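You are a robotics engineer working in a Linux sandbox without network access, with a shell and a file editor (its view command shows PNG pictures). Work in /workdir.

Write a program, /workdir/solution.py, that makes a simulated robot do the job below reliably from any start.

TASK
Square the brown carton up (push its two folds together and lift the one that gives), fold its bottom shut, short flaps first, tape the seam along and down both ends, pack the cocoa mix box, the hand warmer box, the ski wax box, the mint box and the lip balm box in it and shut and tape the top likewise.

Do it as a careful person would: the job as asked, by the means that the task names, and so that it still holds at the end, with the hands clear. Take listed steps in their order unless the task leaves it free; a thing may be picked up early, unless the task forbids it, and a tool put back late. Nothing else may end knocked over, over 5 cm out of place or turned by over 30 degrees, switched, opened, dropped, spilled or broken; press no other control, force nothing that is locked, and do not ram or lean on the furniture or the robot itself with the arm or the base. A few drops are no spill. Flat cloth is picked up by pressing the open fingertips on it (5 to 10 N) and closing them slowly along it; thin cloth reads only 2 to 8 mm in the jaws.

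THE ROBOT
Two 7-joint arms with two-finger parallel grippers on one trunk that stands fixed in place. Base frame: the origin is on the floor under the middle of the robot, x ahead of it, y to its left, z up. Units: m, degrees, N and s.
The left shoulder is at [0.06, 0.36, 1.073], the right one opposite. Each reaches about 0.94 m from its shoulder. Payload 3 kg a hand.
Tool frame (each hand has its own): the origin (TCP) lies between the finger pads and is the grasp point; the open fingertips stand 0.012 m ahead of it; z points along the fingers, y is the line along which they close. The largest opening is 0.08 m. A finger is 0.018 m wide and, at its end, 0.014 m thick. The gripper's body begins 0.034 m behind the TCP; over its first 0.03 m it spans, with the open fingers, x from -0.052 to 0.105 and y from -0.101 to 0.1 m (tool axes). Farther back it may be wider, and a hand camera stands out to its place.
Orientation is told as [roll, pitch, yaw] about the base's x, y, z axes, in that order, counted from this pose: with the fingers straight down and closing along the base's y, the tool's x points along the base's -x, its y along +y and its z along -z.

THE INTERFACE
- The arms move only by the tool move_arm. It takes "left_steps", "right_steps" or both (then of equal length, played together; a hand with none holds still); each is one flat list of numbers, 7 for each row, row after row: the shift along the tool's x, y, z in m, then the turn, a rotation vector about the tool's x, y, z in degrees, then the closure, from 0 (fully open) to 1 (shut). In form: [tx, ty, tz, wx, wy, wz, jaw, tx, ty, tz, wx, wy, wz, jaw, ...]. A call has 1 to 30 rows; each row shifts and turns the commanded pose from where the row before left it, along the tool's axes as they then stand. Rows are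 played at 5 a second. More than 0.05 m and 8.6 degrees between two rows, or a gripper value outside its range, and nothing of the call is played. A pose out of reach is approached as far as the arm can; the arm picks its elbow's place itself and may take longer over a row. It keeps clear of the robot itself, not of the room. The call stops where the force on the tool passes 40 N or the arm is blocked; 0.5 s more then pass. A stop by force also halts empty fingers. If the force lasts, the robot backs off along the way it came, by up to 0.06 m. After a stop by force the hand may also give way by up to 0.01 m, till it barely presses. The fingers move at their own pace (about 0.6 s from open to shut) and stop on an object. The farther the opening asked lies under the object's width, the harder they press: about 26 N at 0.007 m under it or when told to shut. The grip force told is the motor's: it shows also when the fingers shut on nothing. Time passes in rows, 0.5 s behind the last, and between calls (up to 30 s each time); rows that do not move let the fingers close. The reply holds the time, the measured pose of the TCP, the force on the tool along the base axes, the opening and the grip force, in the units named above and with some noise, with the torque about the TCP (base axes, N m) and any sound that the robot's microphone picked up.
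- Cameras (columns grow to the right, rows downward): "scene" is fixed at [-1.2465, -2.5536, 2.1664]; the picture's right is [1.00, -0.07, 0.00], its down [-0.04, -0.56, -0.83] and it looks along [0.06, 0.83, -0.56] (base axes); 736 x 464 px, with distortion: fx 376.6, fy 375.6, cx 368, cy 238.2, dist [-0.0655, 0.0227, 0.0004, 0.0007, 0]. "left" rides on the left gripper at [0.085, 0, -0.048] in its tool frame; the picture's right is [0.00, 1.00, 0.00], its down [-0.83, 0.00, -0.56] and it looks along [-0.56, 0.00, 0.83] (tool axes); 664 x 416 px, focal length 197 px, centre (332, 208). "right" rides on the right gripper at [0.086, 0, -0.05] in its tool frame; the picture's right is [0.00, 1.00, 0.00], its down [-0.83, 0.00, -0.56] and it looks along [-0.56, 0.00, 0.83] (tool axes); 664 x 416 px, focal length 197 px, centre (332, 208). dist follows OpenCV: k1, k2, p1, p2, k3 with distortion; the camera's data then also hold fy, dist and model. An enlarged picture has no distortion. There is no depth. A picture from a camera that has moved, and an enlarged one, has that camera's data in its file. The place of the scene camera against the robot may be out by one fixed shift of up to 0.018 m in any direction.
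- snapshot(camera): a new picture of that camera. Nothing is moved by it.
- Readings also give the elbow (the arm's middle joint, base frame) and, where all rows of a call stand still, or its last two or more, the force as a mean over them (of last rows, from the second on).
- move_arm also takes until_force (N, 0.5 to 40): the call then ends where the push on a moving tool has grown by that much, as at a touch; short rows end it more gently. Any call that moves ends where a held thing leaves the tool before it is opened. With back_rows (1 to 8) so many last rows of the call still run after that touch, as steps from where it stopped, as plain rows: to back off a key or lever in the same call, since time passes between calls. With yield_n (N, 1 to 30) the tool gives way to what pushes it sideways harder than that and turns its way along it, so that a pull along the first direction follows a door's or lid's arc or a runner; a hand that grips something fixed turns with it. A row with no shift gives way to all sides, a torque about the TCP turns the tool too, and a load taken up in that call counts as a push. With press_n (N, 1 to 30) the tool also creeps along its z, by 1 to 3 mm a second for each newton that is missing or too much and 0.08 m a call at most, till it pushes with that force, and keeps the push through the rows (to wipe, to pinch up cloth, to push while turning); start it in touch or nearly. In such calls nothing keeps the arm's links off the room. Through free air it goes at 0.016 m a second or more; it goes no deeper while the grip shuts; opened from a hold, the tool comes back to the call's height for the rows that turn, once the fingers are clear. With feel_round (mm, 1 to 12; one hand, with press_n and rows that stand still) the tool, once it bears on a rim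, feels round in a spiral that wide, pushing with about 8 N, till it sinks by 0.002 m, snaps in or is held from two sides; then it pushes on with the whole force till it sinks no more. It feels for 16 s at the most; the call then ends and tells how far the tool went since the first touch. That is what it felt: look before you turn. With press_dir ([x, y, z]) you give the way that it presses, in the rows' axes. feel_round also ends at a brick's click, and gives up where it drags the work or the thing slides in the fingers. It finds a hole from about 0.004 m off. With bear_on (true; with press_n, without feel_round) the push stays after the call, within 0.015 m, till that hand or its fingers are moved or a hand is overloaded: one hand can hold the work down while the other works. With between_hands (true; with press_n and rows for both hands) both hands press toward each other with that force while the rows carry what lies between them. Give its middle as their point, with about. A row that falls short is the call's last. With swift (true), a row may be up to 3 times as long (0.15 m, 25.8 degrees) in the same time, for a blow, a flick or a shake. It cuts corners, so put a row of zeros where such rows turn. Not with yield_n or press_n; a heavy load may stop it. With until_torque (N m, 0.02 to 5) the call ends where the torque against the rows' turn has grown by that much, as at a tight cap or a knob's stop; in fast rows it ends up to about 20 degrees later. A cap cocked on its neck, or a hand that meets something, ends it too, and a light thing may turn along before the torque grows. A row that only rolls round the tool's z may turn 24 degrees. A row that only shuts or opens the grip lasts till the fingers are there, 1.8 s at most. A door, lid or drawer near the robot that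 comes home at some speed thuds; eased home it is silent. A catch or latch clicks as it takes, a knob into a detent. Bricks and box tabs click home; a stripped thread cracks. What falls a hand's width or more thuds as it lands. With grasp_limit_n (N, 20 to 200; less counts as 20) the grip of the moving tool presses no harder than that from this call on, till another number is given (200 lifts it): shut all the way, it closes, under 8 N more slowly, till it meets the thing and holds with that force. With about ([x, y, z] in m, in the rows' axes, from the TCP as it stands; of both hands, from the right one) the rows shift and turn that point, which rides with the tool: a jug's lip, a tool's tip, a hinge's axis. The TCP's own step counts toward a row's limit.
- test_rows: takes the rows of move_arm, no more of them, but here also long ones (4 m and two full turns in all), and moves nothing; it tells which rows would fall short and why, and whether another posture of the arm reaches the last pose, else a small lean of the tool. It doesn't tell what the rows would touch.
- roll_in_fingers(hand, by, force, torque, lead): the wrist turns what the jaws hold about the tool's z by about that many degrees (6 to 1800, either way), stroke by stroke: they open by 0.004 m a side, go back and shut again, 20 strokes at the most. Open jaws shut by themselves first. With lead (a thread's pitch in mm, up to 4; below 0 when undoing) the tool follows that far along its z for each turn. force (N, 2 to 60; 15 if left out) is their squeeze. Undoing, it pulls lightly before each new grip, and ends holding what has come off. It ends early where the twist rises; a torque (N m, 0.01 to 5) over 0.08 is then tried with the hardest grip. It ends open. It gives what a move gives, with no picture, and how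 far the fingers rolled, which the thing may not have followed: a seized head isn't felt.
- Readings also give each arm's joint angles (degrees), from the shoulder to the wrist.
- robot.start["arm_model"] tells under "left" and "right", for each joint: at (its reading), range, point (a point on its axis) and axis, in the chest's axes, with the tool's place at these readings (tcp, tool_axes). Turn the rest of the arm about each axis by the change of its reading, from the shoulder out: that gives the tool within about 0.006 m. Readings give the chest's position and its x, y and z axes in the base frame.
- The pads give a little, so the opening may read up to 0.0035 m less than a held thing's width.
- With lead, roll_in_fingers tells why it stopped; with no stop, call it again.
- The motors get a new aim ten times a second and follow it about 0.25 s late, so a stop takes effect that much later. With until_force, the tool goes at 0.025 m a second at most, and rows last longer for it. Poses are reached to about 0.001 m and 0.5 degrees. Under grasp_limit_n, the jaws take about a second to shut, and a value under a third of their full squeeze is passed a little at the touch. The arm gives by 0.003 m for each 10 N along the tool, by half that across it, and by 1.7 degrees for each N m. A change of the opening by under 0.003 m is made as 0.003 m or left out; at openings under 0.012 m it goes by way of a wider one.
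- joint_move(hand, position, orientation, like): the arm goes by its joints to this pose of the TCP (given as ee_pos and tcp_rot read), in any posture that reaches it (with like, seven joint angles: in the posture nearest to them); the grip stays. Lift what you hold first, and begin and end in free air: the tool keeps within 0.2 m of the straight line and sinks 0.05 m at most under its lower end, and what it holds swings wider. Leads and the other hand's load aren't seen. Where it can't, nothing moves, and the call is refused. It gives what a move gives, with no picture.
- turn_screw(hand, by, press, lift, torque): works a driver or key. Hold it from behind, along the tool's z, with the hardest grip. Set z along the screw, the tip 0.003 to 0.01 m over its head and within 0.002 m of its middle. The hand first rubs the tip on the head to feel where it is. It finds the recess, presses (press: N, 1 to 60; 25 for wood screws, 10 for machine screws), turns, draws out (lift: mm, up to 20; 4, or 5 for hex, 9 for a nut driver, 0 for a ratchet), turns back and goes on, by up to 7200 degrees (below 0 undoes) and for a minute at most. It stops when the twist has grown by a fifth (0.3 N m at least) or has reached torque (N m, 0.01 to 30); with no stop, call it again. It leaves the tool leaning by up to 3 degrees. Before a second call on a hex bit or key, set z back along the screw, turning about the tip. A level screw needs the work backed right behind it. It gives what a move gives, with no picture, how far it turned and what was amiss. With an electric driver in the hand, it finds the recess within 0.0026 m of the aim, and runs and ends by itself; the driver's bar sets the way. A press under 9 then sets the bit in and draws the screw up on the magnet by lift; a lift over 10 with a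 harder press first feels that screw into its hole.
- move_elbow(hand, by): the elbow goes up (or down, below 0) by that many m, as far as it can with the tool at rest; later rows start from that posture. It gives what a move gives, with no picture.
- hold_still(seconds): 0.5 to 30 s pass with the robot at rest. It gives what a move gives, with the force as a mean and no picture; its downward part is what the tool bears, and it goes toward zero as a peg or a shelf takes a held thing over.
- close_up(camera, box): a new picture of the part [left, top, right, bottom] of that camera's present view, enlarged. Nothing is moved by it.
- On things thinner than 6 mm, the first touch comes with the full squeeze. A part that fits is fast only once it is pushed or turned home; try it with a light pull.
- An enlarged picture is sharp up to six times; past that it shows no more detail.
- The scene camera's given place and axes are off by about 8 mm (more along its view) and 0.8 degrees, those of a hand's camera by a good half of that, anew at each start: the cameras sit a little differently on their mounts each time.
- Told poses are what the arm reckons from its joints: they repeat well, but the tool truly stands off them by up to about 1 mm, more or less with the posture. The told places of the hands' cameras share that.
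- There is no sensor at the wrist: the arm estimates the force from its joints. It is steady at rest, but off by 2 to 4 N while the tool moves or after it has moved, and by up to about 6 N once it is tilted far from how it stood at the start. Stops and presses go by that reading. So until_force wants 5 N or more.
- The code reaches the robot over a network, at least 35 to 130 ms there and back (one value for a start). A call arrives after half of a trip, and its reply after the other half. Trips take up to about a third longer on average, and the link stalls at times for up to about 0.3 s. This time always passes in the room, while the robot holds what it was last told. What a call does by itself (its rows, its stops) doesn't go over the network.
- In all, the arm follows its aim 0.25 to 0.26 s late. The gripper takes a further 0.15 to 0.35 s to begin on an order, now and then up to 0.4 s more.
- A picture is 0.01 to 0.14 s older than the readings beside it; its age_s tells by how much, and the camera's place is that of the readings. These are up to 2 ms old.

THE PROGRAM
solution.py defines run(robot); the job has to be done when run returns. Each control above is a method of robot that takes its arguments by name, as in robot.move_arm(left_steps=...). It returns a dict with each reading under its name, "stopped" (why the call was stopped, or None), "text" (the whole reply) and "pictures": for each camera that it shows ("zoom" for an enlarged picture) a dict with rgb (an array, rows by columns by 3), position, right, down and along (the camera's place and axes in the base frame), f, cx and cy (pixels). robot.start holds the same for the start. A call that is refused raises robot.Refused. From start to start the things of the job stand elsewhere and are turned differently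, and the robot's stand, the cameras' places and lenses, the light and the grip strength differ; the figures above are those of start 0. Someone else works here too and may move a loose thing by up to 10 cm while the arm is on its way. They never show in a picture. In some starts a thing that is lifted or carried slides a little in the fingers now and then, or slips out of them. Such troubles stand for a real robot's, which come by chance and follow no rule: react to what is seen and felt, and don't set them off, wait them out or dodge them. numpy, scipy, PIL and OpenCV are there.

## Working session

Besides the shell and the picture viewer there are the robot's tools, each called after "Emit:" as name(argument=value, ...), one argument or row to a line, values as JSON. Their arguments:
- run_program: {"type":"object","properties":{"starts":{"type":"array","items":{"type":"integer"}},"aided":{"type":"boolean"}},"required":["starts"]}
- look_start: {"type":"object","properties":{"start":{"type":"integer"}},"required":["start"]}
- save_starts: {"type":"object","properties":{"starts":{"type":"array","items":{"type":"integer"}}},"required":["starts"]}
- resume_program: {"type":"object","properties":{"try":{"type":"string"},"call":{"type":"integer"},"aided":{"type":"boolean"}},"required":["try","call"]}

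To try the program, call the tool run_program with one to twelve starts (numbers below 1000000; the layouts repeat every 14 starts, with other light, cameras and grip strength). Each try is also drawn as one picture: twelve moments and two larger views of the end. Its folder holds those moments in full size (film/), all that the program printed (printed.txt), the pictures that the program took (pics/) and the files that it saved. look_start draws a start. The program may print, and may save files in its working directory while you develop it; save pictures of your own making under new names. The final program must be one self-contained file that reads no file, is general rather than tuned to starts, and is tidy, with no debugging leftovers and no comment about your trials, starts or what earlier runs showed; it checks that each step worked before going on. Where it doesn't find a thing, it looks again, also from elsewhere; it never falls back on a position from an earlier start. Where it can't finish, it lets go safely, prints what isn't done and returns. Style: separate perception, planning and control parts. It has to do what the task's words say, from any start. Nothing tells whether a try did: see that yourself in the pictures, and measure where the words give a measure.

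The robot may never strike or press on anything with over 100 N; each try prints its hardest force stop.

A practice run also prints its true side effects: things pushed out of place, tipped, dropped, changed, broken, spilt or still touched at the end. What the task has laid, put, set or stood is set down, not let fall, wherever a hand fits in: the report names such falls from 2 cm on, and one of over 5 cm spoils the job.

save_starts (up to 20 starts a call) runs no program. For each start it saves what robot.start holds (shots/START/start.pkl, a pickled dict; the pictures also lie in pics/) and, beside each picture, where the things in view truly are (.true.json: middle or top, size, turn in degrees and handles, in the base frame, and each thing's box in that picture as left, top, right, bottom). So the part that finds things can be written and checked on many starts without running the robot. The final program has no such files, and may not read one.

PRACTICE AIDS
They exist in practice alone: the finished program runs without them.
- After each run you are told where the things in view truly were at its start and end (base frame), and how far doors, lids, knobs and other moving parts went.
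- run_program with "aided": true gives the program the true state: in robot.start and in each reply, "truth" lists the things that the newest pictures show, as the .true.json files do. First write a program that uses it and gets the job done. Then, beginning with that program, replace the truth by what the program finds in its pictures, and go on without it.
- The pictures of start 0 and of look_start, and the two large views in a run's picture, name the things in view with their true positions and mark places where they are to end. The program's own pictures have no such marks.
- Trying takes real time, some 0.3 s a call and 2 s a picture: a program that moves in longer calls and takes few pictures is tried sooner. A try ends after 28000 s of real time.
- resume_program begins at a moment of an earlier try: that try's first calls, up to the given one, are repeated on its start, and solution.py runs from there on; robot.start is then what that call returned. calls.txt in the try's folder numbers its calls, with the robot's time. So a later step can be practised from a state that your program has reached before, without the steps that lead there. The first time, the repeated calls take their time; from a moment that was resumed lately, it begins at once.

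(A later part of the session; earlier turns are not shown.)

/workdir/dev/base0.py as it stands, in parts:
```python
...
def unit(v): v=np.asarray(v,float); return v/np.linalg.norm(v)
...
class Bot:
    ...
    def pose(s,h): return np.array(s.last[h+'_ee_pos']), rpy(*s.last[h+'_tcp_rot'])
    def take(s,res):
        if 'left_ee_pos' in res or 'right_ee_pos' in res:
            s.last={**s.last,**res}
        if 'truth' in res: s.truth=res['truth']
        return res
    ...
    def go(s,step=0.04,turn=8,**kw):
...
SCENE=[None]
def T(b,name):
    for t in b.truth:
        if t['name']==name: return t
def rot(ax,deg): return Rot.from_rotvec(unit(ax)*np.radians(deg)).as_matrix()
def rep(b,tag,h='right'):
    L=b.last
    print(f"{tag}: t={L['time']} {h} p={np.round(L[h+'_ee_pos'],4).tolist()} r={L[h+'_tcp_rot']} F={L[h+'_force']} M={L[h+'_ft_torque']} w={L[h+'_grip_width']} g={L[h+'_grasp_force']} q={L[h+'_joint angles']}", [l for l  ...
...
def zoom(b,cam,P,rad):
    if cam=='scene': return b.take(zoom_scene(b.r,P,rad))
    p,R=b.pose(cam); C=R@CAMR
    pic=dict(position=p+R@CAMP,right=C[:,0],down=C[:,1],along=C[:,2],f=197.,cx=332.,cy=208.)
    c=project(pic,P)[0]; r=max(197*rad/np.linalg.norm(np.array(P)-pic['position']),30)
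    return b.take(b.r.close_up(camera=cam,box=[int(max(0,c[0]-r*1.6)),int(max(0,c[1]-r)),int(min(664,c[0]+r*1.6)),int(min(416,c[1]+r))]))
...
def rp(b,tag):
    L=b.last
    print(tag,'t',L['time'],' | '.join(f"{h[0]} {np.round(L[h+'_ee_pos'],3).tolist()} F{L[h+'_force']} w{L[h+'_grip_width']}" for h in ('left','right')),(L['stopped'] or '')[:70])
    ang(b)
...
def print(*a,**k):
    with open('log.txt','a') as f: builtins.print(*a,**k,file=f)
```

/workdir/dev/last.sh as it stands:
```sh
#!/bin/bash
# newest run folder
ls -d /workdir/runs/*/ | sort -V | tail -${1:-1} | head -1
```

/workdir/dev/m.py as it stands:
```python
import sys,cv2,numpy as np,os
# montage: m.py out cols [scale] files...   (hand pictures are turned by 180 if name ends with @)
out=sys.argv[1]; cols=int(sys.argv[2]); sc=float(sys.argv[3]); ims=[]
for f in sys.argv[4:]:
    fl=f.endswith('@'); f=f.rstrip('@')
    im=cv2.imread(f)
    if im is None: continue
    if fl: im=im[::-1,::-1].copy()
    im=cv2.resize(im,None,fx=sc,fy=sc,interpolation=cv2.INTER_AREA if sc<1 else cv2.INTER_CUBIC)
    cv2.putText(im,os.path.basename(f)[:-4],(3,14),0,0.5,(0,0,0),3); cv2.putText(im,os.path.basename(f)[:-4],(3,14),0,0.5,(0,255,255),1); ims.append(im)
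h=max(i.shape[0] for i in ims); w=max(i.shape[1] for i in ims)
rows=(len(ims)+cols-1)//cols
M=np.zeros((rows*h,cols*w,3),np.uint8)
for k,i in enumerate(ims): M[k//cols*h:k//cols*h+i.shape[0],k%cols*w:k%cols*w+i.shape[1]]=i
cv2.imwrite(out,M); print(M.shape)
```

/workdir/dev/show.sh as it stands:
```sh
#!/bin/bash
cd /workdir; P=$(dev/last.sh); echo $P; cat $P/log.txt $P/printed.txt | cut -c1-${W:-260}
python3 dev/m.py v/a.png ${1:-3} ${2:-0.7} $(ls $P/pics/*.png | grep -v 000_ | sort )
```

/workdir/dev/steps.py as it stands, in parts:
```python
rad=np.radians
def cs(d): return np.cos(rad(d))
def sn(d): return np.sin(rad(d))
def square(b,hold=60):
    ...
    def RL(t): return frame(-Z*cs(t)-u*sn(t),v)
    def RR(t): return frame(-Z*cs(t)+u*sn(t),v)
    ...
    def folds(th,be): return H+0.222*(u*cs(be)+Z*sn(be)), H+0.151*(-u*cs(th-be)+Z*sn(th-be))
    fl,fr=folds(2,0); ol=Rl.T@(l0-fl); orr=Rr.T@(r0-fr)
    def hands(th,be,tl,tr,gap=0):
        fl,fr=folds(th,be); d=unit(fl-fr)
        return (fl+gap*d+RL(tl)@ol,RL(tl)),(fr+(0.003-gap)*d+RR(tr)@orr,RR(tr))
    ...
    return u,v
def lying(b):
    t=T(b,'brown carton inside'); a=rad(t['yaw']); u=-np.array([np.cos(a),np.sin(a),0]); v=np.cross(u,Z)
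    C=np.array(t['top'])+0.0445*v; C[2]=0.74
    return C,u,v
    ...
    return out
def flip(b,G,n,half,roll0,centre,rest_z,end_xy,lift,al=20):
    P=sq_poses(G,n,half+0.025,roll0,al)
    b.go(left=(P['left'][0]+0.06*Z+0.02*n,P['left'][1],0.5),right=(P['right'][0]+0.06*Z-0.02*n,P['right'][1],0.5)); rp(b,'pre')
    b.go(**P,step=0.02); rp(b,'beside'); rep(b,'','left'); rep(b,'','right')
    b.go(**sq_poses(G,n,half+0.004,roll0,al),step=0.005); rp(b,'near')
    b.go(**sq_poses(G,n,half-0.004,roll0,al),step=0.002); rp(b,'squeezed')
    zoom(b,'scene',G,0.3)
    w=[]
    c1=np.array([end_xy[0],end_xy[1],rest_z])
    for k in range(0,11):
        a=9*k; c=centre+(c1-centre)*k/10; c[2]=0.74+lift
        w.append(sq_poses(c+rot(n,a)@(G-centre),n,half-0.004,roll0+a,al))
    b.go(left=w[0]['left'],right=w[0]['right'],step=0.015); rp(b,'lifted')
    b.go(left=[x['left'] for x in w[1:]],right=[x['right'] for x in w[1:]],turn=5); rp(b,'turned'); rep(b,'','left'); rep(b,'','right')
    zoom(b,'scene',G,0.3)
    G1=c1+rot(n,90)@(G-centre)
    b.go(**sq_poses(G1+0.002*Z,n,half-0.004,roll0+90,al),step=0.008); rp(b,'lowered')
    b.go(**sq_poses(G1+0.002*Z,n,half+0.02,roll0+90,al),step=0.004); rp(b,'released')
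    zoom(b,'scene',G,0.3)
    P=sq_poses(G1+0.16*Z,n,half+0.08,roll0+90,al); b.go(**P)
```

```bash
cd /workdir; W=330 dev/show.sh 3 0.7
```

```text
/workdir/runs/013_start5/
down t 4.8 l [0.72, 0.076, 0.754] F[-1.5, -0.5, 1.8] w0.0399 | r [0.728, -0.323, 0.755] F[-0.4, -1.7, 5.3] w0.0399 
      {'back wall': 178.0, 'left wall': 2.0} [([0.722, -0.046, 0.742], -89.0, 0), ([0.678, -0.047, 0.818], -89.0, None)]
pushed t 6.5 l [0.722, 0.08, 0.754] F[-1.8, -0.2, 0.3] w0.0399 | r [0.727, -0.31, 0.755] F[1.2, 0.1, 0.2] w0.0399 stopped in row 1 (right hand): the force on the tool changed by as muc
      {'back wall': 178.0, 'left wall': 2.0} [([0.724, -0.038, 0.742], -89.0, 0), ([0.68, -0.039, 0.819], -89.0, None)]
[2.0, 0.0, 0.0, 20.0, -0.005] t 7.5 l [0.722, 0.081, 0.754] F[-2.3, 10.3, 2.6] w0.0403 | r [0.728, -0.308, 0.756] F[1.2, -13.3, -0.2] w0.0399 
      {'back wall': 178.0, 'left wall': 2.0} [([0.725, -0.037, 0.742], -89.0, 0), ([0.68, -0.038, 0.818], -89.0, None)]
[15.0, 0.0, 0.0, 20.0, -0.006] t 8.8 l [0.723, 0.081, 0.754] F[-3.1, 12.7, 3.3] w0.0403 | r [0.728, -0.304, 0.79] F[1.4, -13.7, 0.0] w0.0399 
      {'back wall': 165.8, 'left wall': 14.2} [([0.725, -0.037, 0.742], -89.0, 0), ([0.681, -0.038, 0.818], -89.0, None)]
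[30.0, 0.0, 0.0, 20.0, -0.006] t 10.2 l [0.723, 0.082, 0.754] F[-2.6, 12.3, 0.1] w0.0403 | r [0.728, -0.288, 0.827] F[0.3, -13.5, 4.5] w0.0399 
      {'back wall': 150.1, 'left wall': 29.9} [([0.726, -0.037, 0.742], -89.0, 0), ([0.681, -0.038, 0.818], -89.0, None)]
[50.0, 0.0, 0.0, 15.0, -0.004] t 12.3 l [0.722, 0.083, 0.754] F[-1.0, 10.6, 0.0] w0.0403 | r [0.728, -0.255, 0.868] F[0.3, -11.8, 6.1] w0.0399 
      {'back wall': 130.4, 'left wall': 49.6} [([0.725, -0.038, 0.742], -89.0, 0), ([0.68, -0.039, 0.819], -89.0, None)]
[70.0, 14.0, 15.0, 20.0, 0.0] t 14.4 l [0.722, 0.078, 0.804] F[-1.1, 3.6, -0.6] w0.0399 | r [0.727, -0.243, 0.877] F[2.4, -5.2, 2.4] w0.0399 
      {'back wall': 109.8, 'left wall': 70.2} [([0.725, -0.041, 0.768], -89.0, 14), ([0.681, -0.061, 0.843], -89.0, None)]
[90.0, 25.0, 28.0, 22.0, 0.0] t 15.8 l [0.722, 0.064, 0.842] F[-2.6, 3.9, 1.0] w0.0399 | r [0.726, -0.222, 0.888] F[0.9, -3.7, 3.4] w0.0399 
      {'back wall': 88.7, 'left wall': 91.3} [([0.725, -0.049, 0.789], -89.0, 25), ([0.681, -0.082, 0.858], -89.0, None)]
[120.0, 40.0, 35.0, 25.0, 0.0] t 17.9 l [0.723, 0.033, 0.888] F[-3.0, 2.3, 0.5] w0.0399 | r [0.725, -0.184, 0.9] F[0.3, -3.9, 1.4] w0.0399 
      {'back wall': 57.3, 'left wall': 122.7} [([0.725, -0.065, 0.812], -89.0, 40), ([0.681, -0.116, 0.871], -89.0, None)]
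[133.0, 48.0, 42.0, 32.0, 0.0] t 19.3 l [0.724, 0.013, 0.908] F[-3.8, 4.9, -0.9] w0.0403 | r [0.726, -0.173, 0.9] F[2.2, -5.7, -2.0] w0.0399 
      {'back wall': 45.0, 'left wall': 135.0} [([0.726, -0.076, 0.823], -89.0, 48), ([0.682, -0.133, 0.875], -89.0, None)]
[120.0, 40.0, 35.0, 25.0, 0.0] t 81.7 l [0.723, 0.032, 0.888] F[-2.5, 1.3, 0.7] w0.0399 | r [0.725, -0.182, 0.9] F[1.3, -1.6, 2.4] w0.0399 
      {'back wall': 56.5, 'left wall': 123.5} [([0.725, -0.067, 0.812], -89.0, 40), ([0.681, -0.117, 0.871], -89.0, None)]
[100.0, 28.0, 35.0, 25.0, 0.0] t 83.1 l [0.722, 0.059, 0.85] F[-2.9, 0.2, 1.4] w0.0399 | r [0.726, -0.204, 0.896] F[-1.2, -3.2, 4.0] w0.0403 
      {'back wall': 77.4, 'left wall': 102.6} [([0.725, -0.053, 0.793], -89.0, 28), ([0.681, -0.09, 0.861], -89.0, None)]
[92.0, 18.0, 35.0, 25.0, 0.0] t 84.4 l [0.721, 0.073, 0.814] F[-2.4, 0.2, 1.7] w0.0399 | r [0.726, -0.199, 0.897] F[0.8, -2.6, 3.7] w0.0399 
      {'back wall': 85.8, 'left wall': 94.2} [([0.725, -0.045, 0.775], -89.0, 18), ([0.68, -0.07, 0.848], -89.0, None)]
out 1 t 85.6 l [0.722, 0.077, 0.814] F[-1.6, 0.7, 1.5] w0.0399 | r [0.726, -0.199, 0.897] F[0.7, -2.1, 3.7] w0.0399 
      {'back wall': 86.9, 'left wall': 93.1} [([0.725, -0.045, 0.773], -89.0, 17), ([0.68, -0.067, 0.847], -89.0, None)]
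out 2 t 86.5 l [0.721, 0.081, 0.814] F[-2.5, -0.3, 0.8] w0.0399 | r [0.726, -0.199, 0.897] F[1.5, -1.8, 3.4] w0.0399 
      {'back wall': 104.0, 'left wall': 76.0} [([0.725, -0.039, 0.742], -89.0, 0), ([0.68, -0.04, 0.818], -89.0, None)]
out 3 t 87.7 l [0.722, 0.085, 0.815] F[-2.5, -1.6, 0.5] w0.0399 | r [0.726, -0.199, 0.897] F[1.2, -2.0, 3.3] w0.0399 
      {'back wall': 104.1, 'left wall': 75.9} [([0.725, -0.039, 0.742], -89.0, 0), ([0.68, -0.04, 0.818], -89.0, None)]
out 4 t 88.8 l [0.721, 0.09, 0.814] F[-1.2, -2.1, 1.5] w0.0399 | r [0.726, -0.199, 0.897] F[1.3, -2.0, 3.3] w0.0399 
      {'back wall': 104.0, 'left wall': 76.0} [([0.725, -0.039, 0.742], -89.0, 0), ([0.68, -0.04, 0.818], -89.0, None)]
out 5 t 89.7 l [0.721, 0.094, 0.814] F[-2.3, -1.9, 1.6] w0.0399 | r [0.726, -0.199, 0.897] F[1.6, -1.7, 3.3] w0.0399 
      {'back wall': 104.1, 'left wall': 75.9} [([0.725, -0.039, 0.742], -89.0, 0), ([0.68, -0.04, 0.818], -89.0, None)]
out 6 t 90.9 l [0.721, 0.098, 0.815] F[-2.8, -1.0, 0.9] w0.0399 | r [0.726, -0.199, 0.897] F[1.4, -2.1, 3.1] w0.0399 
      {'back wall': 104.1, 'left wall': 75.9} [([0.725, -0.039, 0.742], -89.0, 0), ([0.68, -0.04, 0.818], -89.0, None)]
free t 92.6 l [0.721, 0.124, 0.844] F[-2.7, -1.3, 0.0] w0.0399 | r [0.726, -0.238, 0.924] F[1.8, -1.6, -0.9] w0.0399 
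      {'back wall': 104.3, 'left wall': 75.7} [([0.725, -0.039, 0.742], -89.0, 0), ([0.68, -0.04, 0.818], -89.0, None)]
pre t 97.2 l [0.709, 0.11, 0.911] F[-2.3, 0.2, -1.4] w0.0399 | r [0.713, -0.239, 0.911] F[1.2, 0.2, -0.7] w0.0399 
      {'back wall': 104.3, 'left wall': 75.7, 'right wall': 75.7} [([0.725, -0.039, 0.742], -89.0, 0), ([0.68, -0.04, 0.818], -89.0, None)]
beside t 98.6 l [0.709, 0.09, 0.851] F[-3.7, 0.2, 0.3] w0.0399 | r [0.712, -0.219, 0.85] F[0.4, -0.2, -1.2] w0.0399 
      {'back wall': 104.3, 'left wall': 75.7, 'right wall': 75.7} [([0.725, -0.039, 0.742], -89.0, 0), ([0.68, -0.04, 0.818], -89.0, None)]
: t=98.6 left p=[0.7089, 0.0899, 0.8508] r=[-58.6, 54.5, 37.6] F=[-3.7, 0.2, 0.3] M=[-0.06, -0.09, 0.37] w=0.0399 g=0.1 q=[-25.3, 56.1, 45.0, 100.6, 68.8, 37.5, 9.6] []
: t=98.6 right p=[0.7123, -0.2192, 0.8498] r=[59.5, 54.6, -34.8] F=[0.4, -0.2, -1.2] M=[0.1, 0.21, -0.08] w=0.0399 g=0.2 q=[-18.2, 46.3, 18.9, 100.2, 74.7, 62.8, 7.5] []
near t 100.1 l [0.709, 0.069, 0.85] F[-2.7, 1.5, 0.6] w0.0399 | r [0.712, -0.199, 0.85] F[2.5, -2.4, -1.4] w0.0399 
      {'back wall': 104.2, 'left wall': 75.8, 'right wall': 75.8} [([0.725, -0.039, 0.742], -89.0, 0), ([0.68, -0.04, 0.818], -89.0, None)]
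squeezed t 101.7 l [0.709, 0.064, 0.851] F[-3.5, 4.7, 0.3] w0.0399 | r [0.713, -0.193, 0.85] F[2.1, -5.9, 1.0] w0.0403 
      {'back wall': 102.0, 'left wall': 78.0, 'right wall': 78.0} [([0.712, -0.041, 0.742], -84.0, 0), ([0.668, -0.046, 0.818], -84.0, None)]
lifted t 103.7 l [0.71, 0.061, 0.945] F[-3.5, 0.8, -0.7] w0.0399 | r [0.712, -0.191, 0.944] F[2.8, -2.7, -0.9] w0.0399 
      {'back wall': 101.6, 'front t': 0.9, 'left wall': 78.4, 'right wall': 78.4} [([0.698, -0.037, 0.742], -79.0, 0), ([0.654, -0.045, 0.818], -79.0, None)]
turned t 108.2 l [0.715, 0.01, 0.925] F[-2.8, 0.6, 1.3] w0.0399 | r [0.717, -0.242, 0.925] F[0.3, 0.2, 0.9] w0.0399 
      {'back wall': 119.8, 'front t': 0.9, 'left t': 1.7, 'left wall': 60.2, 'right wall': 60.2} [([0.678, -0.038, 0.742], -74.0, 0), ([0.635, -0.05, 0.818], -74.0, None)]
: t=108.2 left p=[0.7152, 0.0098, 0.9249] r=[78.4, 27.6, 158.2] F=[-2.8, 0.6, 1.3] M=[0.01, -0.06, 0.37] w=0.0399 g=0.1 q=[-8.0, 59.8, 32.3, 74.5, 55.4, 72.4, 118.6] []
: t=108.2 right p=[0.7174, -0.242, 0.9251] r=[-79.1, 27.9, -156.4] F=[0.3, 0.2, 0.9] M=[0.06, 0.48, -0.14] w=0.0399 g=0.0 q=[-15.4, 56.0, 12.2, 72.4, 57.9, 99.1, 111.4] []
lowered t 110.0 l [0.716, 0.011, 0.884] F[-2.3, 0.5, 3.7] w0.0399 | r [0.718, -0.243, 0.883] F[1.1, -3.2, 1.2] w0.0399 
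      {'back wall': 135.7, 'left t': 2.8, 'left wall': 44.3, 'right wall': 44.3} [([0.674, -0.022, 0.742], -76.0, 0), ([0.63, -0.032, 0.819], -76.0, None)]
released t 111.7 l [0.715, 0.035, 0.884] F[-3.0, -0.1, -0.6] w0.0399 | r [0.718, -0.266, 0.883] F[1.0, -0.2, -1.3] w0.0399 
      {'back wall': 127.8, 'left t': 1.6, 'left wall': 52.2, 'right wall': 52.2} [([0.674, -0.022, 0.742], -76.0, 0), ([0.63, -0.032, 0.818], -76.0, None)]
end t 114.1 l [0.715, 0.094, 1.041] F[-4.2, -1.0, 0.3] w0.0399 | r [0.719, -0.325, 1.041] F[1.3, 0.7, 0.3] w0.0399 
      {'back wall': 119.2, 'left t': 1.6, 'left wall': 60.8, 'right wall': 60.8} [([0.674, -0.022, 0.742], -77.0, 0), ([0.63, -0.032, 0.818], -77.0, None)]
(646, 1545, 3)
```

View /workdir/v/a.png

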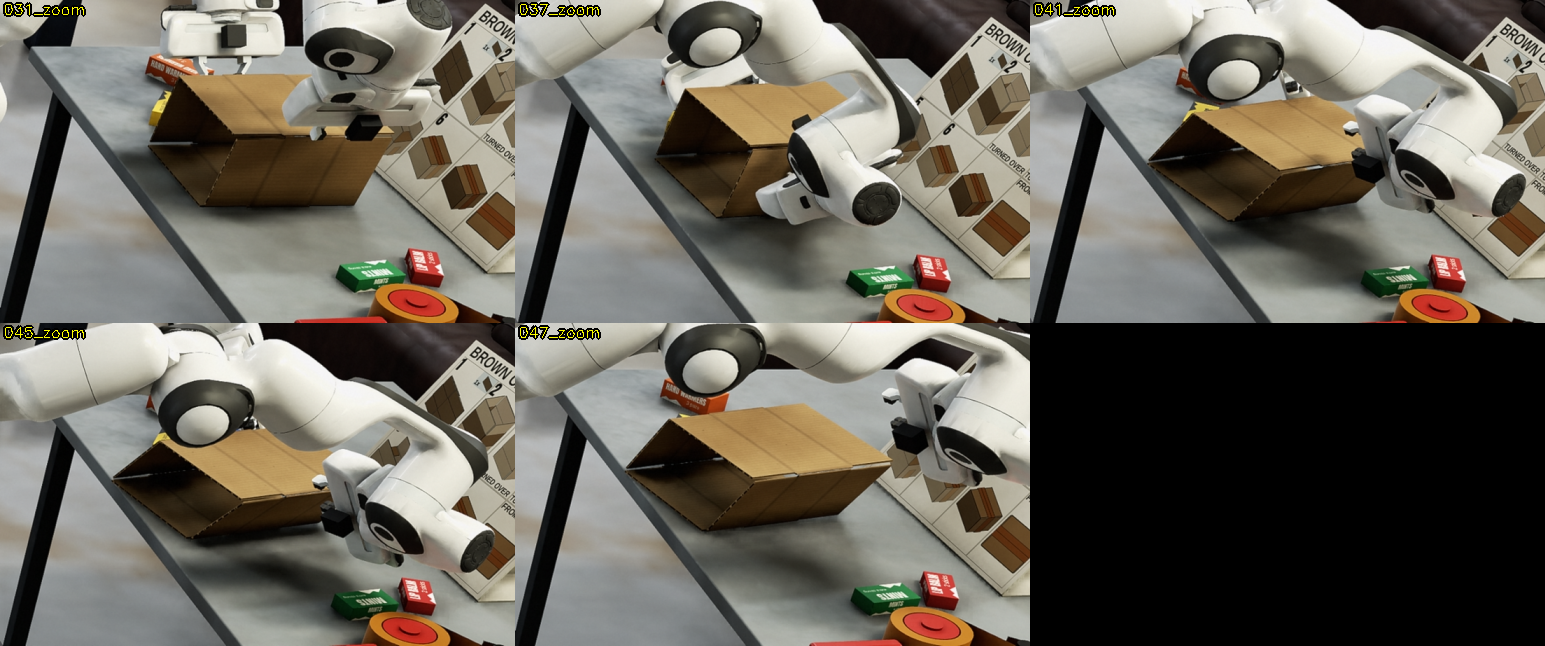

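```bash
cd /workdir; python3 - <<'E'
s=open('dev/steps.py').read()
a=s.index("    def hands(th,be"); e=s.index("def lying")
s=s[:a]+'''    def hands(th,be,tl,tr,gap=0,sh=0):
        fl,fr=folds(th,be); d=unit(fl-fr)
        return (fl+gap*d+RL(tl)@ol+sh*u,RL(tl)),(fr+(0.003-gap)*d+RR(tr)@orr+sh*u,RR(tr))
    st=[np.array([2,0,0,20,0.,0])]
    def to(*a,n=4):
        a=np.array((a+(0,))[:6],float); w=[hands(*(st[0]+(a-st[0])*k/n)) for k in range(1,n+1)]; st[0]=a
        b.go(left=[x[0] for x in w],right=[x[1] for x in w],step=0.012); rp(b,str(a.tolist()))
    to(2,0,0,20,-0.005,n=2); to(15,0,0,20,-0.006);to(30,0,0,20,-0.006); to(50,0,0,15,-0.004)
    to(70,14,15,20,0); to(90,25,28,22,0); to(120,40,35,25,0); to(133,48,42,32,0)
    b.take(b.r.hold_still(seconds=hold))
    to(133,48,42,32,0,0.06)
    to(120,52,32,36,0,0.06); to(105,58,14,42,0,0.06); to(92,66,0,48,0,0.06); zoom(b,'scene',C+0.1*Z,0.3); to(84,74,0,54,0,0.06); zoom(b,'scene',C+0.1*Z,0.3)
    l,r=b.cmd['left'][0],b.cmd['right'][0]
    for k in range(1,4):
        b.go(right=(r-0.005*k*u,),step=0.002); rp(b,f'out {k}')
    b.go(left=(l+0.04*u,),right=(r-0.04*u+0.02*Z,),step=0.01); rp(b,'free')
    b.go(left=(l+0.08*u,),right=(r-0.07*u+0.12*Z,)); rp(b,'free')
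    return u,v
'''+s[e:]
a=s.index("def flip(")
s=s[:a]+'''def defl(b): return {h:(b.pose(h)[0]-b.cmd[h][0]).round(4).tolist() for h in ('left','right')}
def grip_poses(G,B,half,roll,al=20):
    """B: columns (away, to the left hand, up) of the gripped walls"""
    n=B[:,1]; out={}
    for h,s in (('left',1),('right',-1)):
        up=rot(n,roll)@B[:,2]; inn=-s*n
        z=inn*cs(al)-up*sn(al); x=up*cs(al)+inn*sn(al); R=np.column_stack([x,np.cross(z,x),z])
        out[h]=(G-inn*(half+0.012*cs(al)+0.009*sn(al)),R)
    return out
def flip(b,c0,B0,g,roll0,c1,B1,lift,jaw=0.0,half=0.0765,pre=0.008,al=20,skew=0):
    """c0,B0: middle and axes before; g: grip offset in B0; afterwards the middle is at c1, axes B1 turned by 90"""
    Bs=rot(B0[:,0],-skew)@B0; G=c0+B0@g+B0[:,1]*g[2]*np.tan(rad(skew))
    def gp(h,sk=skew):
        G=c0+B0@g+B0[:,1]*(g[2]+c0[2]-0.74)*np.tan(rad(sk))-B0[:,1]*(c0[2]-0.74)*np.tan(rad(skew))
        return grip_poses(G,rot(B0[:,0],-sk)@B0,h*cs(sk),roll0,al)
    P=gp(half+0.03); n=B0[:,1]
    b.go(left=(P['left'][0]+0.04*Z+0.03*n,P['left'][1],jaw),right=(P['right'][0]+0.04*Z-0.03*n,P['right'][1],jaw)); rp(b,'pre')
    b.go(**P,step=0.02); rp(b,'beside'); rep(b,'','left'); rep(b,'','right')
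    b.go(**gp(half+0.003),step=0.005); rp(b,'near')
    b.go(**gp(half-pre),step=0.002); rp(b,'squeezed'); print(defl(b))
    zoom(b,'scene',G,0.3)
    if skew:
        b.go(**gp(half-pre,0),step=0.005,turn=3); rp(b,'squared'); print(defl(b))
        c0=c0-n*(c0[2]-0.74)*np.tan(rad(skew))
    w=[]; rv=Rot.from_matrix(B1@B0.T).as_rotvec()
    for k in range(0,11):
        c=c0+(c1-c0)*k/10; c[2]=0.74+lift
        B=Rot.from_rotvec(rv*k/10).as_matrix()@B0@rot(Y,9*k)
        w.append(grip_poses(c+B@g,B,half-pre,roll0,al))
    b.go(left=w[0]['left'],right=w[0]['right'],step=0.015); rp(b,'lifted'); print(defl(b))
    b.go(left=[x['left'] for x in w[1:]],right=[x['right'] for x in w[1:]],turn=5); rp(b,'turned'); rep(b,'','left'); rep(b,'','right'); print(defl(b))
    zoom(b,'scene',G,0.3)
    G1=c1+B@g+0.001*Z
    b.go(**grip_poses(G1,B,half-pre,roll0,al),step=0.008); rp(b,'lowered')
    b.go(**grip_poses(G1,B,half+0.025,roll0,al),step=0.004); rp(b,'released')
    zoom(b,'scene',G,0.3)
    b.go(**grip_poses(G1+0.05*Z,B,half+0.08,roll0,al))
def walls(b):
    return {k:np.array(T(b,f'brown carton {k} wall')['centre']) for k in ('left','right','back') if T(b,f'brown carton {k} wall')}
'''
open('dev/steps.py','w').write(s)
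E
cat dev/base0.py dev/steps.py - > solution.py <<'E'
def run(robot):
    b=Bot(robot); SCENE[0]=robot.start['pictures']['scene']
    u,v=square(b,10)
    zoom(b,'scene',[0.7,-0.1,0.85],0.3); W=walls(b); print(W); th=180-T(b,'brown carton back wall')['now']
    c0=(W['back']+T(b,'brown carton')['centre'])/2
    B0=np.column_stack([v,u,Z])
    flip(b,c0,B0,np.array([0,0,0.04]),-90,np.array([0.67,-0.06,0.74+0.1265]),rot(Z,-15),0.18,skew=90-th)
    zoom(b,'scene',c0,0.3); rp(b,'end'); print(b.truth)
E
```

```text
(no output)
```

Emit:
run_program(
  starts=[5],
  aided=true,
)

```text
start 5: the program ran to its end; ended at 70 s after 39 calls; force stops 0; side effects: none; picture: runs/014_start5/film.png
truly, at the start (base frame, m): brown carton middle [0.722, -0.046, 0.742], turned -89.0 degrees; cocoa mix box middle [0.803, 0.141, 0.758], turned 126.0 degrees; brown carton inside top [0.678, -0.047, 0.818], turned -89.0 degrees; hand warmer box middle [0.748, 0.326, 0.758], turned 120.0 degrees; ski wax box middle [0.673, 0.176, 0.754], turned -122.0 degrees; mint box middle [0.762, -0.386, 0.752], turned -169.0 degrees; lip balm box middle [0.857, -0.359, 0.751], turned 71.0 degrees; brown carton back bottom flap middle [0.637, -0.198, 0.751], turned to 0.0 degrees (shut 90.0, open 0.0); brown carton back wall middle [0.725, -0.196, 0.751], turned to 178.0 degrees (shut 90.0, open 0.0); brown carton back top flap middle [0.814, -0.194, 0.751], turned to 0.0 degrees (shut 90.0, open 0.0); brown carton front bottom flap middle [0.634, -0.048, 0.742], turned to 0.0 degrees (shut 90.0, open 0.0); brown carton left bottom flap middle [0.637, -0.013, 0.748], turned to 0.0 degrees (shut 90.0, open 0.0); brown carton left wall middle [0.722, -0.011, 0.748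], turned to 2.0 degrees (shut 90.0, open 0.0); brown carton left top flap middle [0.807, -0.01, 0.748], turned to 0.0 degrees (shut 90.0, open 0.0); brown carton front top flap middle [0.811, -0.045, 0.742], turned to 0.0 degrees (shut 90.0, open 0.0); red tape gun middle [0.712, -0.542, 0.769], turned 4.0 degrees
truly, at the end (base frame, m): brown carton middle [0.707, 0.002, 0.866], turned 163.0 degrees; cocoa mix box middle [0.803, 0.141, 0.758], turned 126.0 degrees; brown carton inside top [0.684, -0.071, 0.911], turned 163.0 degrees; hand warmer box middle [0.748, 0.326, 0.758], turned 120.0 degrees; ski wax box middle [0.672, 0.138, 0.754], turned -122.0 degrees; mint box middle [0.762, -0.386, 0.752], turned -169.0 degrees; lip balm box middle [0.857, -0.359, 0.751], turned 71.0 degrees; brown carton front bottom flap middle [0.707, 0.002, 0.955], turned to 0.1 degrees (shut 90.0, open 0.0); brown carton back bottom flap middle [0.608, -0.116, 0.955], turned to -0.0 degrees (shut 90.0, open 0.0); brown carton back wall middle [0.608, -0.116, 0.866], turned to 113.3 degrees (shut 90.0, open 0.0); brown carton front top flap middle [0.707, 0.002, 0.778], turned to 0.5 degrees (shut 90.0, open 0.0); brown carton left bottom flap middle [0.764, -0.091, 0.951], turned to -0.0 degrees (shut 90.0, open 0.0); brown carton left wall middle [0.764, -0.091, 0.866], turned to 66.7 degrees (shut 90.0, open 0.0); brown carton back top flap middle [0.608, -0.115, 0.778], turned to 0.5 degrees (shut 90.0, open 0.0); brown carton left top flap middle [0.764, -0.091, 0.782], turned to 0.1 degrees (shut 90.0, open 0.0); brown carton right bottom flap middle [0.551, -0.023, 0.951], turned to 0.0 degrees (shut 90.0, open 0.0)
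truly, parts that move: brown carton back bottom flap turns from 90 (shut) to 0 (open) degrees: 0 at the start, 0 to 0 on the way, -0 at the end; brown carton back wall turns from 90 (shut) to 0 (open) degrees: 178 at the start, 45 to 178 on the way, 113.3 at the end; brown carton back top flap turns from 90 (shut) to 0 (open) degrees: 0 at the start, 0 to 0.5 on the way, 0.5 at the end; brown carton front bottom flap turns from 90 (shut) to 0 (open) degrees: 0 at the start, 0 to 0.1 on the way, 0.1 at the end; brown carton left bottom flap turns from 90 (shut) to 0 (open) degrees: 0 at the start, 0 to 0 on the way, -0 at the end; brown carton left wall turns from 90 (shut) to 0 (open) degrees: 2 at the start, 2 to 135 on the way, 66.7 at the end; brown carton left top flap turns from 90 (shut) to 0 (open) degrees: 0 at the start, 0 to 0.1 on the way, 0.1 at the end; brown carton front top flap turns from 90 (shut) to 0 (open) degrees: 0 at the start, 0 to 0.9 on the way, 0.5 at the end
```

```bash
cd /workdir; W=250 dev/show.sh 3 0.7 | tail -n +20
```

```text
[133.0, 48.0, 42.0, 32.0, 0.0, 0.0] t 19.3 l [0.724, 0.013, 0.908] F[-3.8, 4.9, -0.9] w0.0403 | r [0.726, -0.173, 0.9] F[2.2, -5.7, -2.0] w0.0399 
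      {'back wall': 45.0, 'left wall': 135.0} [([0.726, -0.076, 0.823], -89.0, 48), ([0.682, -0.133, 0.875], -89.0, None)]
[133.0, 48.0, 42.0, 32.0, 0.0, 0.06] t 32.0 l [0.723, 0.072, 0.909] F[-3.7, 4.1, 1.4] w0.0403 | r [0.725, -0.113, 0.899] F[1.6, -6.6, -2.2] w0.0399 
      {'back wall': 45.0, 'left wall': 135.0} [([0.725, -0.015, 0.823], -89.0, 48), ([0.681, -0.073, 0.874], -89.0, None)]
[120.0, 52.0, 32.0, 36.0, 0.0, 0.06] t 33.3 l [0.723, 0.059, 0.921] F[-2.3, 1.8, 0.2] w0.0399 | r [0.724, -0.154, 0.89] F[1.6, -2.2, -1.1] w0.0399 
      {'back wall': 56.5, 'left wall': 123.5} [([0.724, -0.022, 0.828], -89.0, 52), ([0.681, -0.083, 0.875], -89.0, None)]
[105.0, 58.0, 14.0, 42.0, 0.0, 0.06] t 35.6 l [0.723, 0.037, 0.939] F[-2.2, 0.4, 0.5] w0.0399 | r [0.726, -0.201, 0.861] F[1.9, -1.9, 0.1] w0.0399 
      {'back wall': 71.3, 'left wall': 108.7} [([0.724, -0.032, 0.834], -89.0, 58), ([0.681, -0.098, 0.875], -89.0, None)]
[92.0, 66.0, 0.0, 48.0, 0.0, 0.06] t 37.8 l [0.724, 0.008, 0.957] F[-0.8, -0.1, 1.0] w0.0399 | r [0.726, -0.235, 0.816] F[1.6, -3.0, -1.3] w0.0399 
      {'back wall': 84.5, 'left wall': 95.5} [([0.724, -0.044, 0.843], -89.0, 67), ([0.681, -0.115, 0.873], -89.0, None)]
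[84.0, 74.0, 0.0, 54.0, 0.0, 0.06] t 39.2 l [0.724, -0.021, 0.968] F[-2.0, 1.4, 3.1] w0.0399 | r [0.726, -0.248, 0.777] F[0.8, -1.7, -0.1] w0.0399 
      {'back wall': 91.8, 'left wall': 88.2} [([0.724, -0.057, 0.849], -89.0, 75), ([0.681, -0.132, 0.869], -89.0, None)]
out 1 t 40.4 l [0.724, -0.022, 0.968] F[-1.7, 0.5, 2.2] w0.0403 | r [0.726, -0.253, 0.777] F[0.8, -1.0, -0.5] w0.0399 
      {'back wall': 105.3, 'left wall': 74.7} [([0.724, -0.058, 0.849], -89.0, 75), ([0.681, -0.133, 0.869], -89.0, None)]
out 2 t 41.5 l [0.724, -0.022, 0.968] F[-1.8, 0.8, 2.6] w0.0399 | r [0.726, -0.258, 0.777] F[0.1, -1.8, -0.4] w0.0399 
      {'back wall': 105.3, 'left wall': 74.7} [([0.724, -0.058, 0.849], -89.0, 75), ([0.681, -0.133, 0.869], -89.0, None)]
out 3 t 42.7 l [0.724, -0.022, 0.968] F[-1.7, 0.5, 2.3] w0.0403 | r [0.727, -0.264, 0.776] F[2.0, -1.0, 0.0] w0.0399 
      {'back wall': 105.3, 'left wall': 74.7} [([0.724, -0.058, 0.849], -89.0, 75), ([0.681, -0.133, 0.869], -89.0, None)]
free t 44.2 l [0.723, 0.019, 0.967] F[-1.1, -2.0, 0.6] w0.0399 | r [0.727, -0.288, 0.797] F[1.7, -0.9, -1.5] w0.0399 
      {'back wall': 106.2, 'left wall': 73.8} [([0.724, -0.056, 0.849], -89.0, 74), ([0.681, -0.131, 0.87], -89.0, None)]
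free t 45.4 l [0.723, 0.058, 0.968] F[-2.1, -1.2, 1.4] w0.0399 | r [0.728, -0.319, 0.896] F[1.7, -1.5, -0.7] w0.0399 
      {'back wall': 106.2, 'left wall': 73.8} [([0.724, -0.056, 0.849], -89.0, 74), ([0.681, -0.131, 0.87], -89.0, None)]
{'left': array([ 0.725, -0.102,  0.957]), 'right': array([ 0.726, -0.164,  0.742]), 'back': array([ 0.727, -0.21 ,  0.85 ])}
pre t 49.7 l [0.725, 0.025, 0.897] F[-5.1, 1.2, -1.4] w0.0802 | r [0.728, -0.263, 0.962] F[1.7, -2.2, -1.5] w0.0802 
      {'back wall': 106.2, 'left wall': 73.8, 'right wall': 73.8} [([0.724, -0.056, 0.849], -89.0, 74), ([0.681, -0.131, 0.87], -89.0, None)]
beside t 51.2 l [0.729, -0.004, 0.866] F[-3.8, 0.5, -0.7] w0.0802 | r [0.727, -0.232, 0.921] F[1.8, -1.6, -0.7] w0.0802 stopped in row 3 (left hand): the arm was blocked (hand on something o
      {'back wall': 106.2, 'left wall': 73.8, 'right wall': 73.8} [([0.724, -0.056, 0.849], -89.0, 74), ([0.681, -0.131, 0.87], -89.0, None)]
: t=51.2 left p=[0.7292, -0.0042, 0.8662] r=[-105.3, 4.8, 20.4] F=[-3.8, 0.5, -0.7] M=[-0.04, 0.14, 0.27] w=0.0802 g=0.0 q=[-27.4, 84.2, 61.5, 88.5, 82.9, 44.5, -71.8] ['the left wrist leant on something, up to 44 N', 'hardest press of base, trunk or
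: t=51.2 right p=[0.7267, -0.2323, 0.921] r=[74.6, -5.4, -18.2] F=[1.8, -1.6, -0.7] M=[0.14, 0.17, 0.3] w=0.0802 g=0.1 q=[-26.3, 38.0, 28.0, 106.7, 81.8, 55.0, -54.5] ['the left wrist leant on something, up to 44 N', 'hardest press of base, trunk or 
near t 53.2 l [0.724, -0.033, 0.865] F[-4.1, 2.6, -1.2] w0.0802 | r [0.727, -0.208, 0.915] F[2.5, -2.9, 0.0] w0.0802 
      {'back wall': 106.2, 'left wall': 73.8, 'right wall': 73.8} [([0.724, -0.056, 0.849], -89.0, 74), ([0.681, -0.131, 0.87], -89.0, None)]
squeezed t 54.9 l [0.726, -0.036, 0.867] F[-4.7, 15.8, -1.7] w0.0802 | r [0.727, -0.207, 0.915] F[-0.3, -15.3, 6.2] w0.0802 
      {'back wall': 107.7, 'left wall': 72.3, 'right wall': 72.3} [([0.726, -0.057, 0.851], -89.0, 73), ([0.682, -0.131, 0.873], -89.0, None)]
{'left': [0.0025, 0.0087, -0.0004], 'right': [0.0008, -0.009, 0.003]}
squared t 57.9 l [0.727, -0.074, 0.887] F[-4.7, 14.0, -0.1] w0.0802 | r [0.729, -0.259, 0.894] F[2.5, -19.7, 11.2] w0.0787 
      {'back wall': 95.5, 'left wall': 84.5, 'right wall': 84.5} [([0.726, -0.091, 0.865], -89.0, 89), ([0.682, -0.168, 0.867], -89.0, None)]
{'left': [0.002, 0.0078, -0.0026], 'right': [0.0016, -0.0111, 0.0046]}
lifted t 59.5 l [0.728, -0.074, 0.956] F[-5.2, 14.6, -0.3] w0.0802 | r [0.728, -0.258, 0.958] F[0.8, -16.3, -5.0] w0.0787 
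      {'back wall': 97.0, 'left wall': 83.0, 'right wall': 83.0} [([0.727, -0.09, 0.935], -126.0, 90), ([0.683, -0.167, 0.936], -126.0, None)]
{'left': [0.0031, 0.0085, -0.0038], 'right': [0.0006, -0.0102, -0.002]}
turned t 64.1 l [0.73, 0.01, 0.918] F[-3.4, -0.2, 1.1] w0.0802 | r [0.687, -0.151, 0.92] F[1.3, -1.9, -0.9] w0.0802 
      {'back t': 0.4, 'back wall': 119.4, 'front t': 0.9, 'left wall': 60.6} [([0.714, -0.003, 0.866], 165.0, 90), ([0.694, -0.077, 0.911], 165.0, None)]
: t=64.1 left p=[0.7299, 0.0098, 0.9179] r=[0.5, 69.8, 75.5] F=[-3.4, -0.2, 1.1] M=[0.08, -0.35, 0.57] w=0.0802 g=0.0 q=[-5.6, 58.3, 30.9, 73.0, 48.9, 66.8, 61.9] ['hardest press of base, trunk or arm so far: 44 N', 'stops so far: 1']
: t=64.1 right p=[0.6873, -0.1508, 0.9195] r=[0.2, 70.1, -104.8] F=[1.3, -1.9, -0.9] M=[0.27, 0.06, 0.0] w=0.0802 g=0.0 q=[-20.1, 33.8, 30.1, 112.2, 83.3, 49.0, 40.9] ['hardest press of base, trunk or arm so far: 44 N', 'stops so far: 1']
{'left': [-0.0002, 0.0001, -0.0021], 'right': [0.0001, -0.0004, -0.0005]}
lowered t 66.1 l [0.729, 0.01, 0.865] F[-2.0, 0.0, 1.5] w0.0802 | r [0.688, -0.15, 0.868] F[2.0, -2.1, 0.2] w0.0802 
      {'back t': 0.5, 'back wall': 119.9, 'front t': 0.5, 'left wall': 60.1, 'right wall': 60.1} [([0.714, -0.003, 0.866], 165.0, 90), ([0.694, -0.077, 0.911], 165.0, None)]
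released t 68.4 l [0.738, 0.041, 0.865] F[-2.6, -1.6, -0.6] w0.0802 | r [0.679, -0.182, 0.868] F[1.9, -2.9, -1.4] w0.0802 
      {'back t': 0.5, 'back wall': 113.3, 'front t': 0.5, 'left wall': 66.7, 'right wall': 66.7} [([0.707, 0.002, 0.866], 163.0, 90), ([0.684, -0.071, 0.911], 163.0, None)]
end t 69.5 l [0.752, 0.094, 0.915] F[-2.3, -0.9, 0.2] w0.0802 | r [0.665, -0.235, 0.917] F[1.9, -2.7, -1.7] w0.0802 
      {'back t': 0.5, 'back wall': 113.3, 'front t': 0.5, 'left wall': 66.7} [([0.707, 0.002, 0.866], 163.0, 90), ([0.684, -0.071, 0.911], 163.0, None)]
[{'name': 'brown carton', 'centre': [0.707, 0.002, 0.866], 'size': [0.22, 0.101, 0.004], 'yaw': 163.0, 'tilt': 90, 'foot_top_z': [0.816, 0.917]}, {'name': 'cocoa mix box', 'centre': [0.803, 0.141, 0.758], 'size': [0.105, 0.052, 0.036], 'yaw': 126.0, 
(969, 1545, 3)
```

View /workdir/v/a.png

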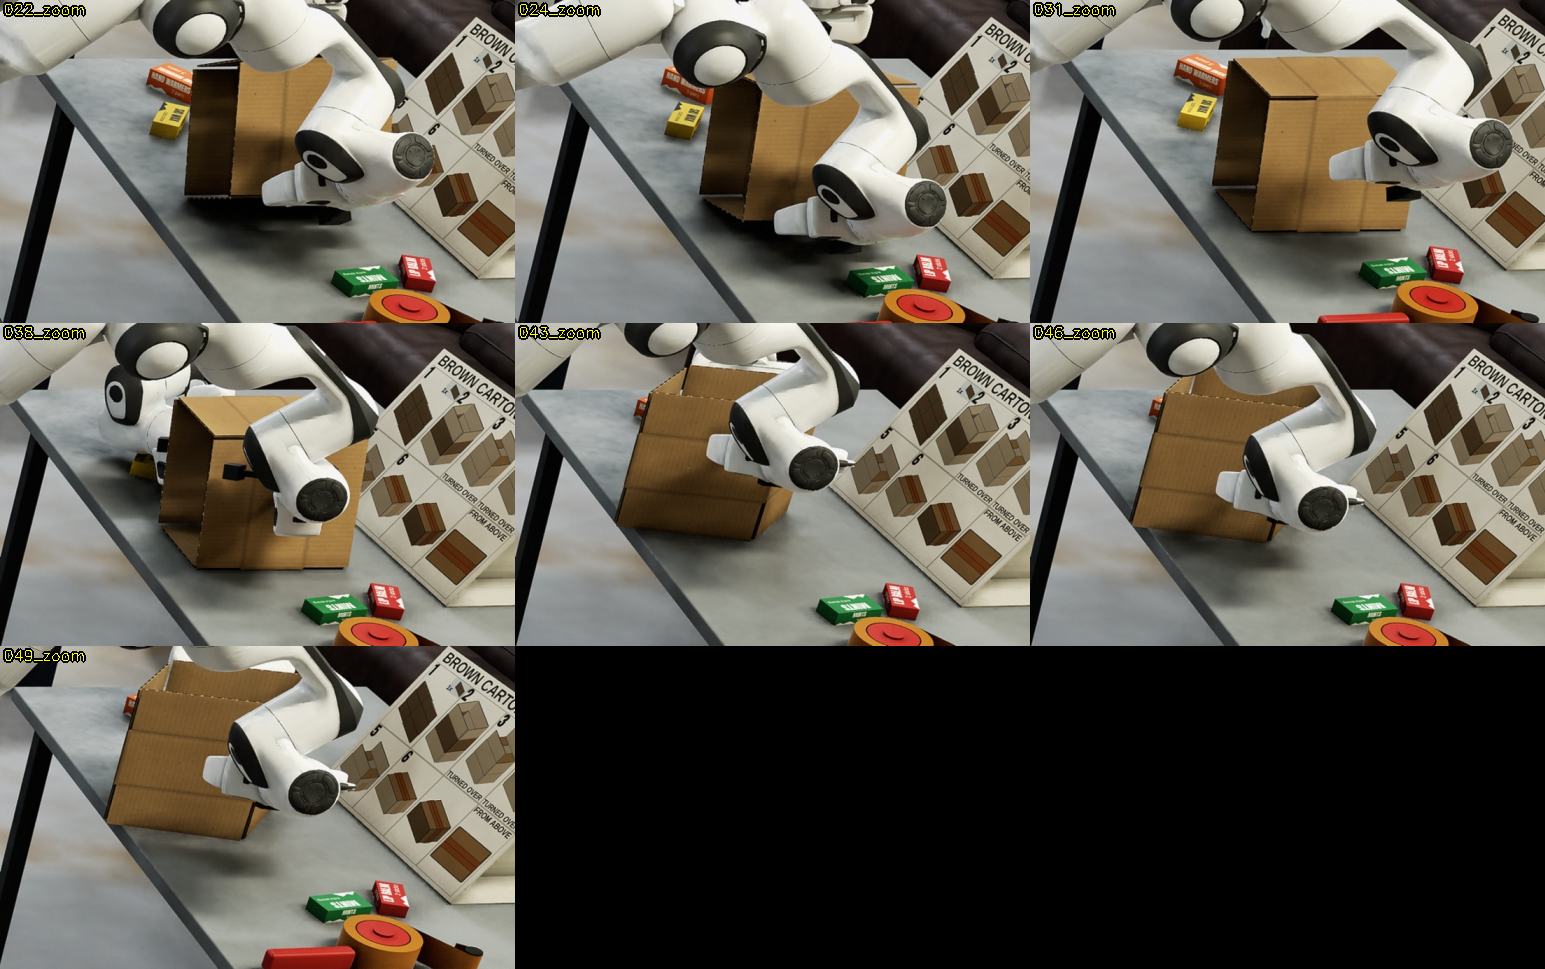

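```bash
cd /workdir; python3 - <<'E'
s=open('dev/steps.py').read()
a=s.index("def flip("); e=s.index("def walls")
s=s[:a]+'''def flip(b,c0,B0,g,roll0,c1,B1,lift,jaw=0.25,half=0.0765,pre=0.007,al=20,skew=0,fine=False):
    """c0,B0: middle and axes before; g: grip offset in B0; afterwards the middle is at c1, axes B1 turned by 90"""
    n=B0[:,1]; hz=c0[2]-0.74
    def gp(h,sk=skew):
        Bs=rot(B0[:,0],sk)@B0; foot=c0-hz*Z+n*hz*np.tan(rad(skew))
        G=foot+Bs@(g+[0,0,hz/cs(skew)])
        return {k:(p+s*h*n,R) for s,(k,(p,R)) in zip((1,-1),grip_poses(G,Bs,0,roll0,al).items())}
    P=gp(half+0.03)
    b.go(left=(P['left'][0]+0.04*Z+0.03*n,P['left'][1],jaw),right=(P['right'][0]+0.04*Z-0.03*n,P['right'][1],jaw)); rp(b,'pre')
    b.go(**P,step=0.02); rp(b,'beside'); rep(b,'','left'); rep(b,'','right')
    b.go(**gp(half+0.003),step=0.005); rp(b,'near')
    b.go(**gp(half-pre),step=0.002); rp(b,'squeezed'); print(defl(b))
    zoom(b,'scene',c0,0.3)
    if skew:
        b.go(**gp(half-pre,0),step=0.005,turn=3); rp(b,'squared'); print(defl(b))
        c0=c0+n*hz*np.tan(rad(skew))+Z*hz*(1/cs(skew)-1)
    w=[]; rv=Rot.from_matrix(B1@B0.T).as_rotvec()
    for k in range(0,11):
        c=c0+(c1-c0)*k/10; c[2]=0.74+lift
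        B=Rot.from_rotvec(rv*k/10).as_matrix()@B0@rot(Y,9*k)
        w.append(grip_poses(c+B@g,B,half-pre,roll0,al))
    b.go(left=w[0]['left'],right=w[0]['right'],step=0.015); rp(b,'lifted'); print(defl(b))
    if fine:
        for x in w[1:]: b.go(**x,turn=5); rp(b,'turn'); print(defl(b))
    else: b.go(left=[x['left'] for x in w[1:]],right=[x['right'] for x in w[1:]],turn=5)
    rp(b,'turned'); rep(b,'','left'); rep(b,'','right'); print(defl(b))
    zoom(b,'scene',c0,0.3)
    G1=c1+B@g+0.001*Z
    b.go(**grip_poses(G1,B,half-pre,roll0,al),step=0.008); rp(b,'lowered')
    b.go(**grip_poses(G1,B,half+0.025,roll0,al),step=0.004); rp(b,'released')
    zoom(b,'scene',c0,0.3)
    b.go(**grip_poses(G1+0.05*Z,B,half+0.08,roll0,al))
'''+s[e:]
s=s.replace("zoom(b,'scene',C+0.1*Z,0.3); ","").replace("; zoom(b,'scene',C+0.1*Z,0.3)","")
open('dev/steps.py','w').write(s)
E
cat dev/base0.py dev/steps.py - > solution.py <<'E'
def run(robot):
    b=Bot(robot); SCENE[0]=robot.start['pictures']['scene']
    u,v=square(b,10)
    zoom(b,'scene',[0.7,-0.1,0.85],0.3); W=walls(b); print(W); th=180-T(b,'brown carton back wall')['now']
    c0=(W['back']+T(b,'brown carton')['centre'])/2
    B0=np.column_stack([v,u,Z])
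    flip(b,c0,B0,np.array([0,0,0.04]),-55,np.array([0.67,-0.06,0.74+0.1265]),rot(Z,-15),0.18,skew=90-th,fine=True)
    zoom(b,'scene',c0,0.3); rp(b,'end')
E
python3 -c "
import sys; sys.path.insert(0,'dev')
from base0 import *
import builtins
builtins.print(rot(X,16)@Z)"
```

```text
[ 0.         -0.27563736  0.9612617 ]
```

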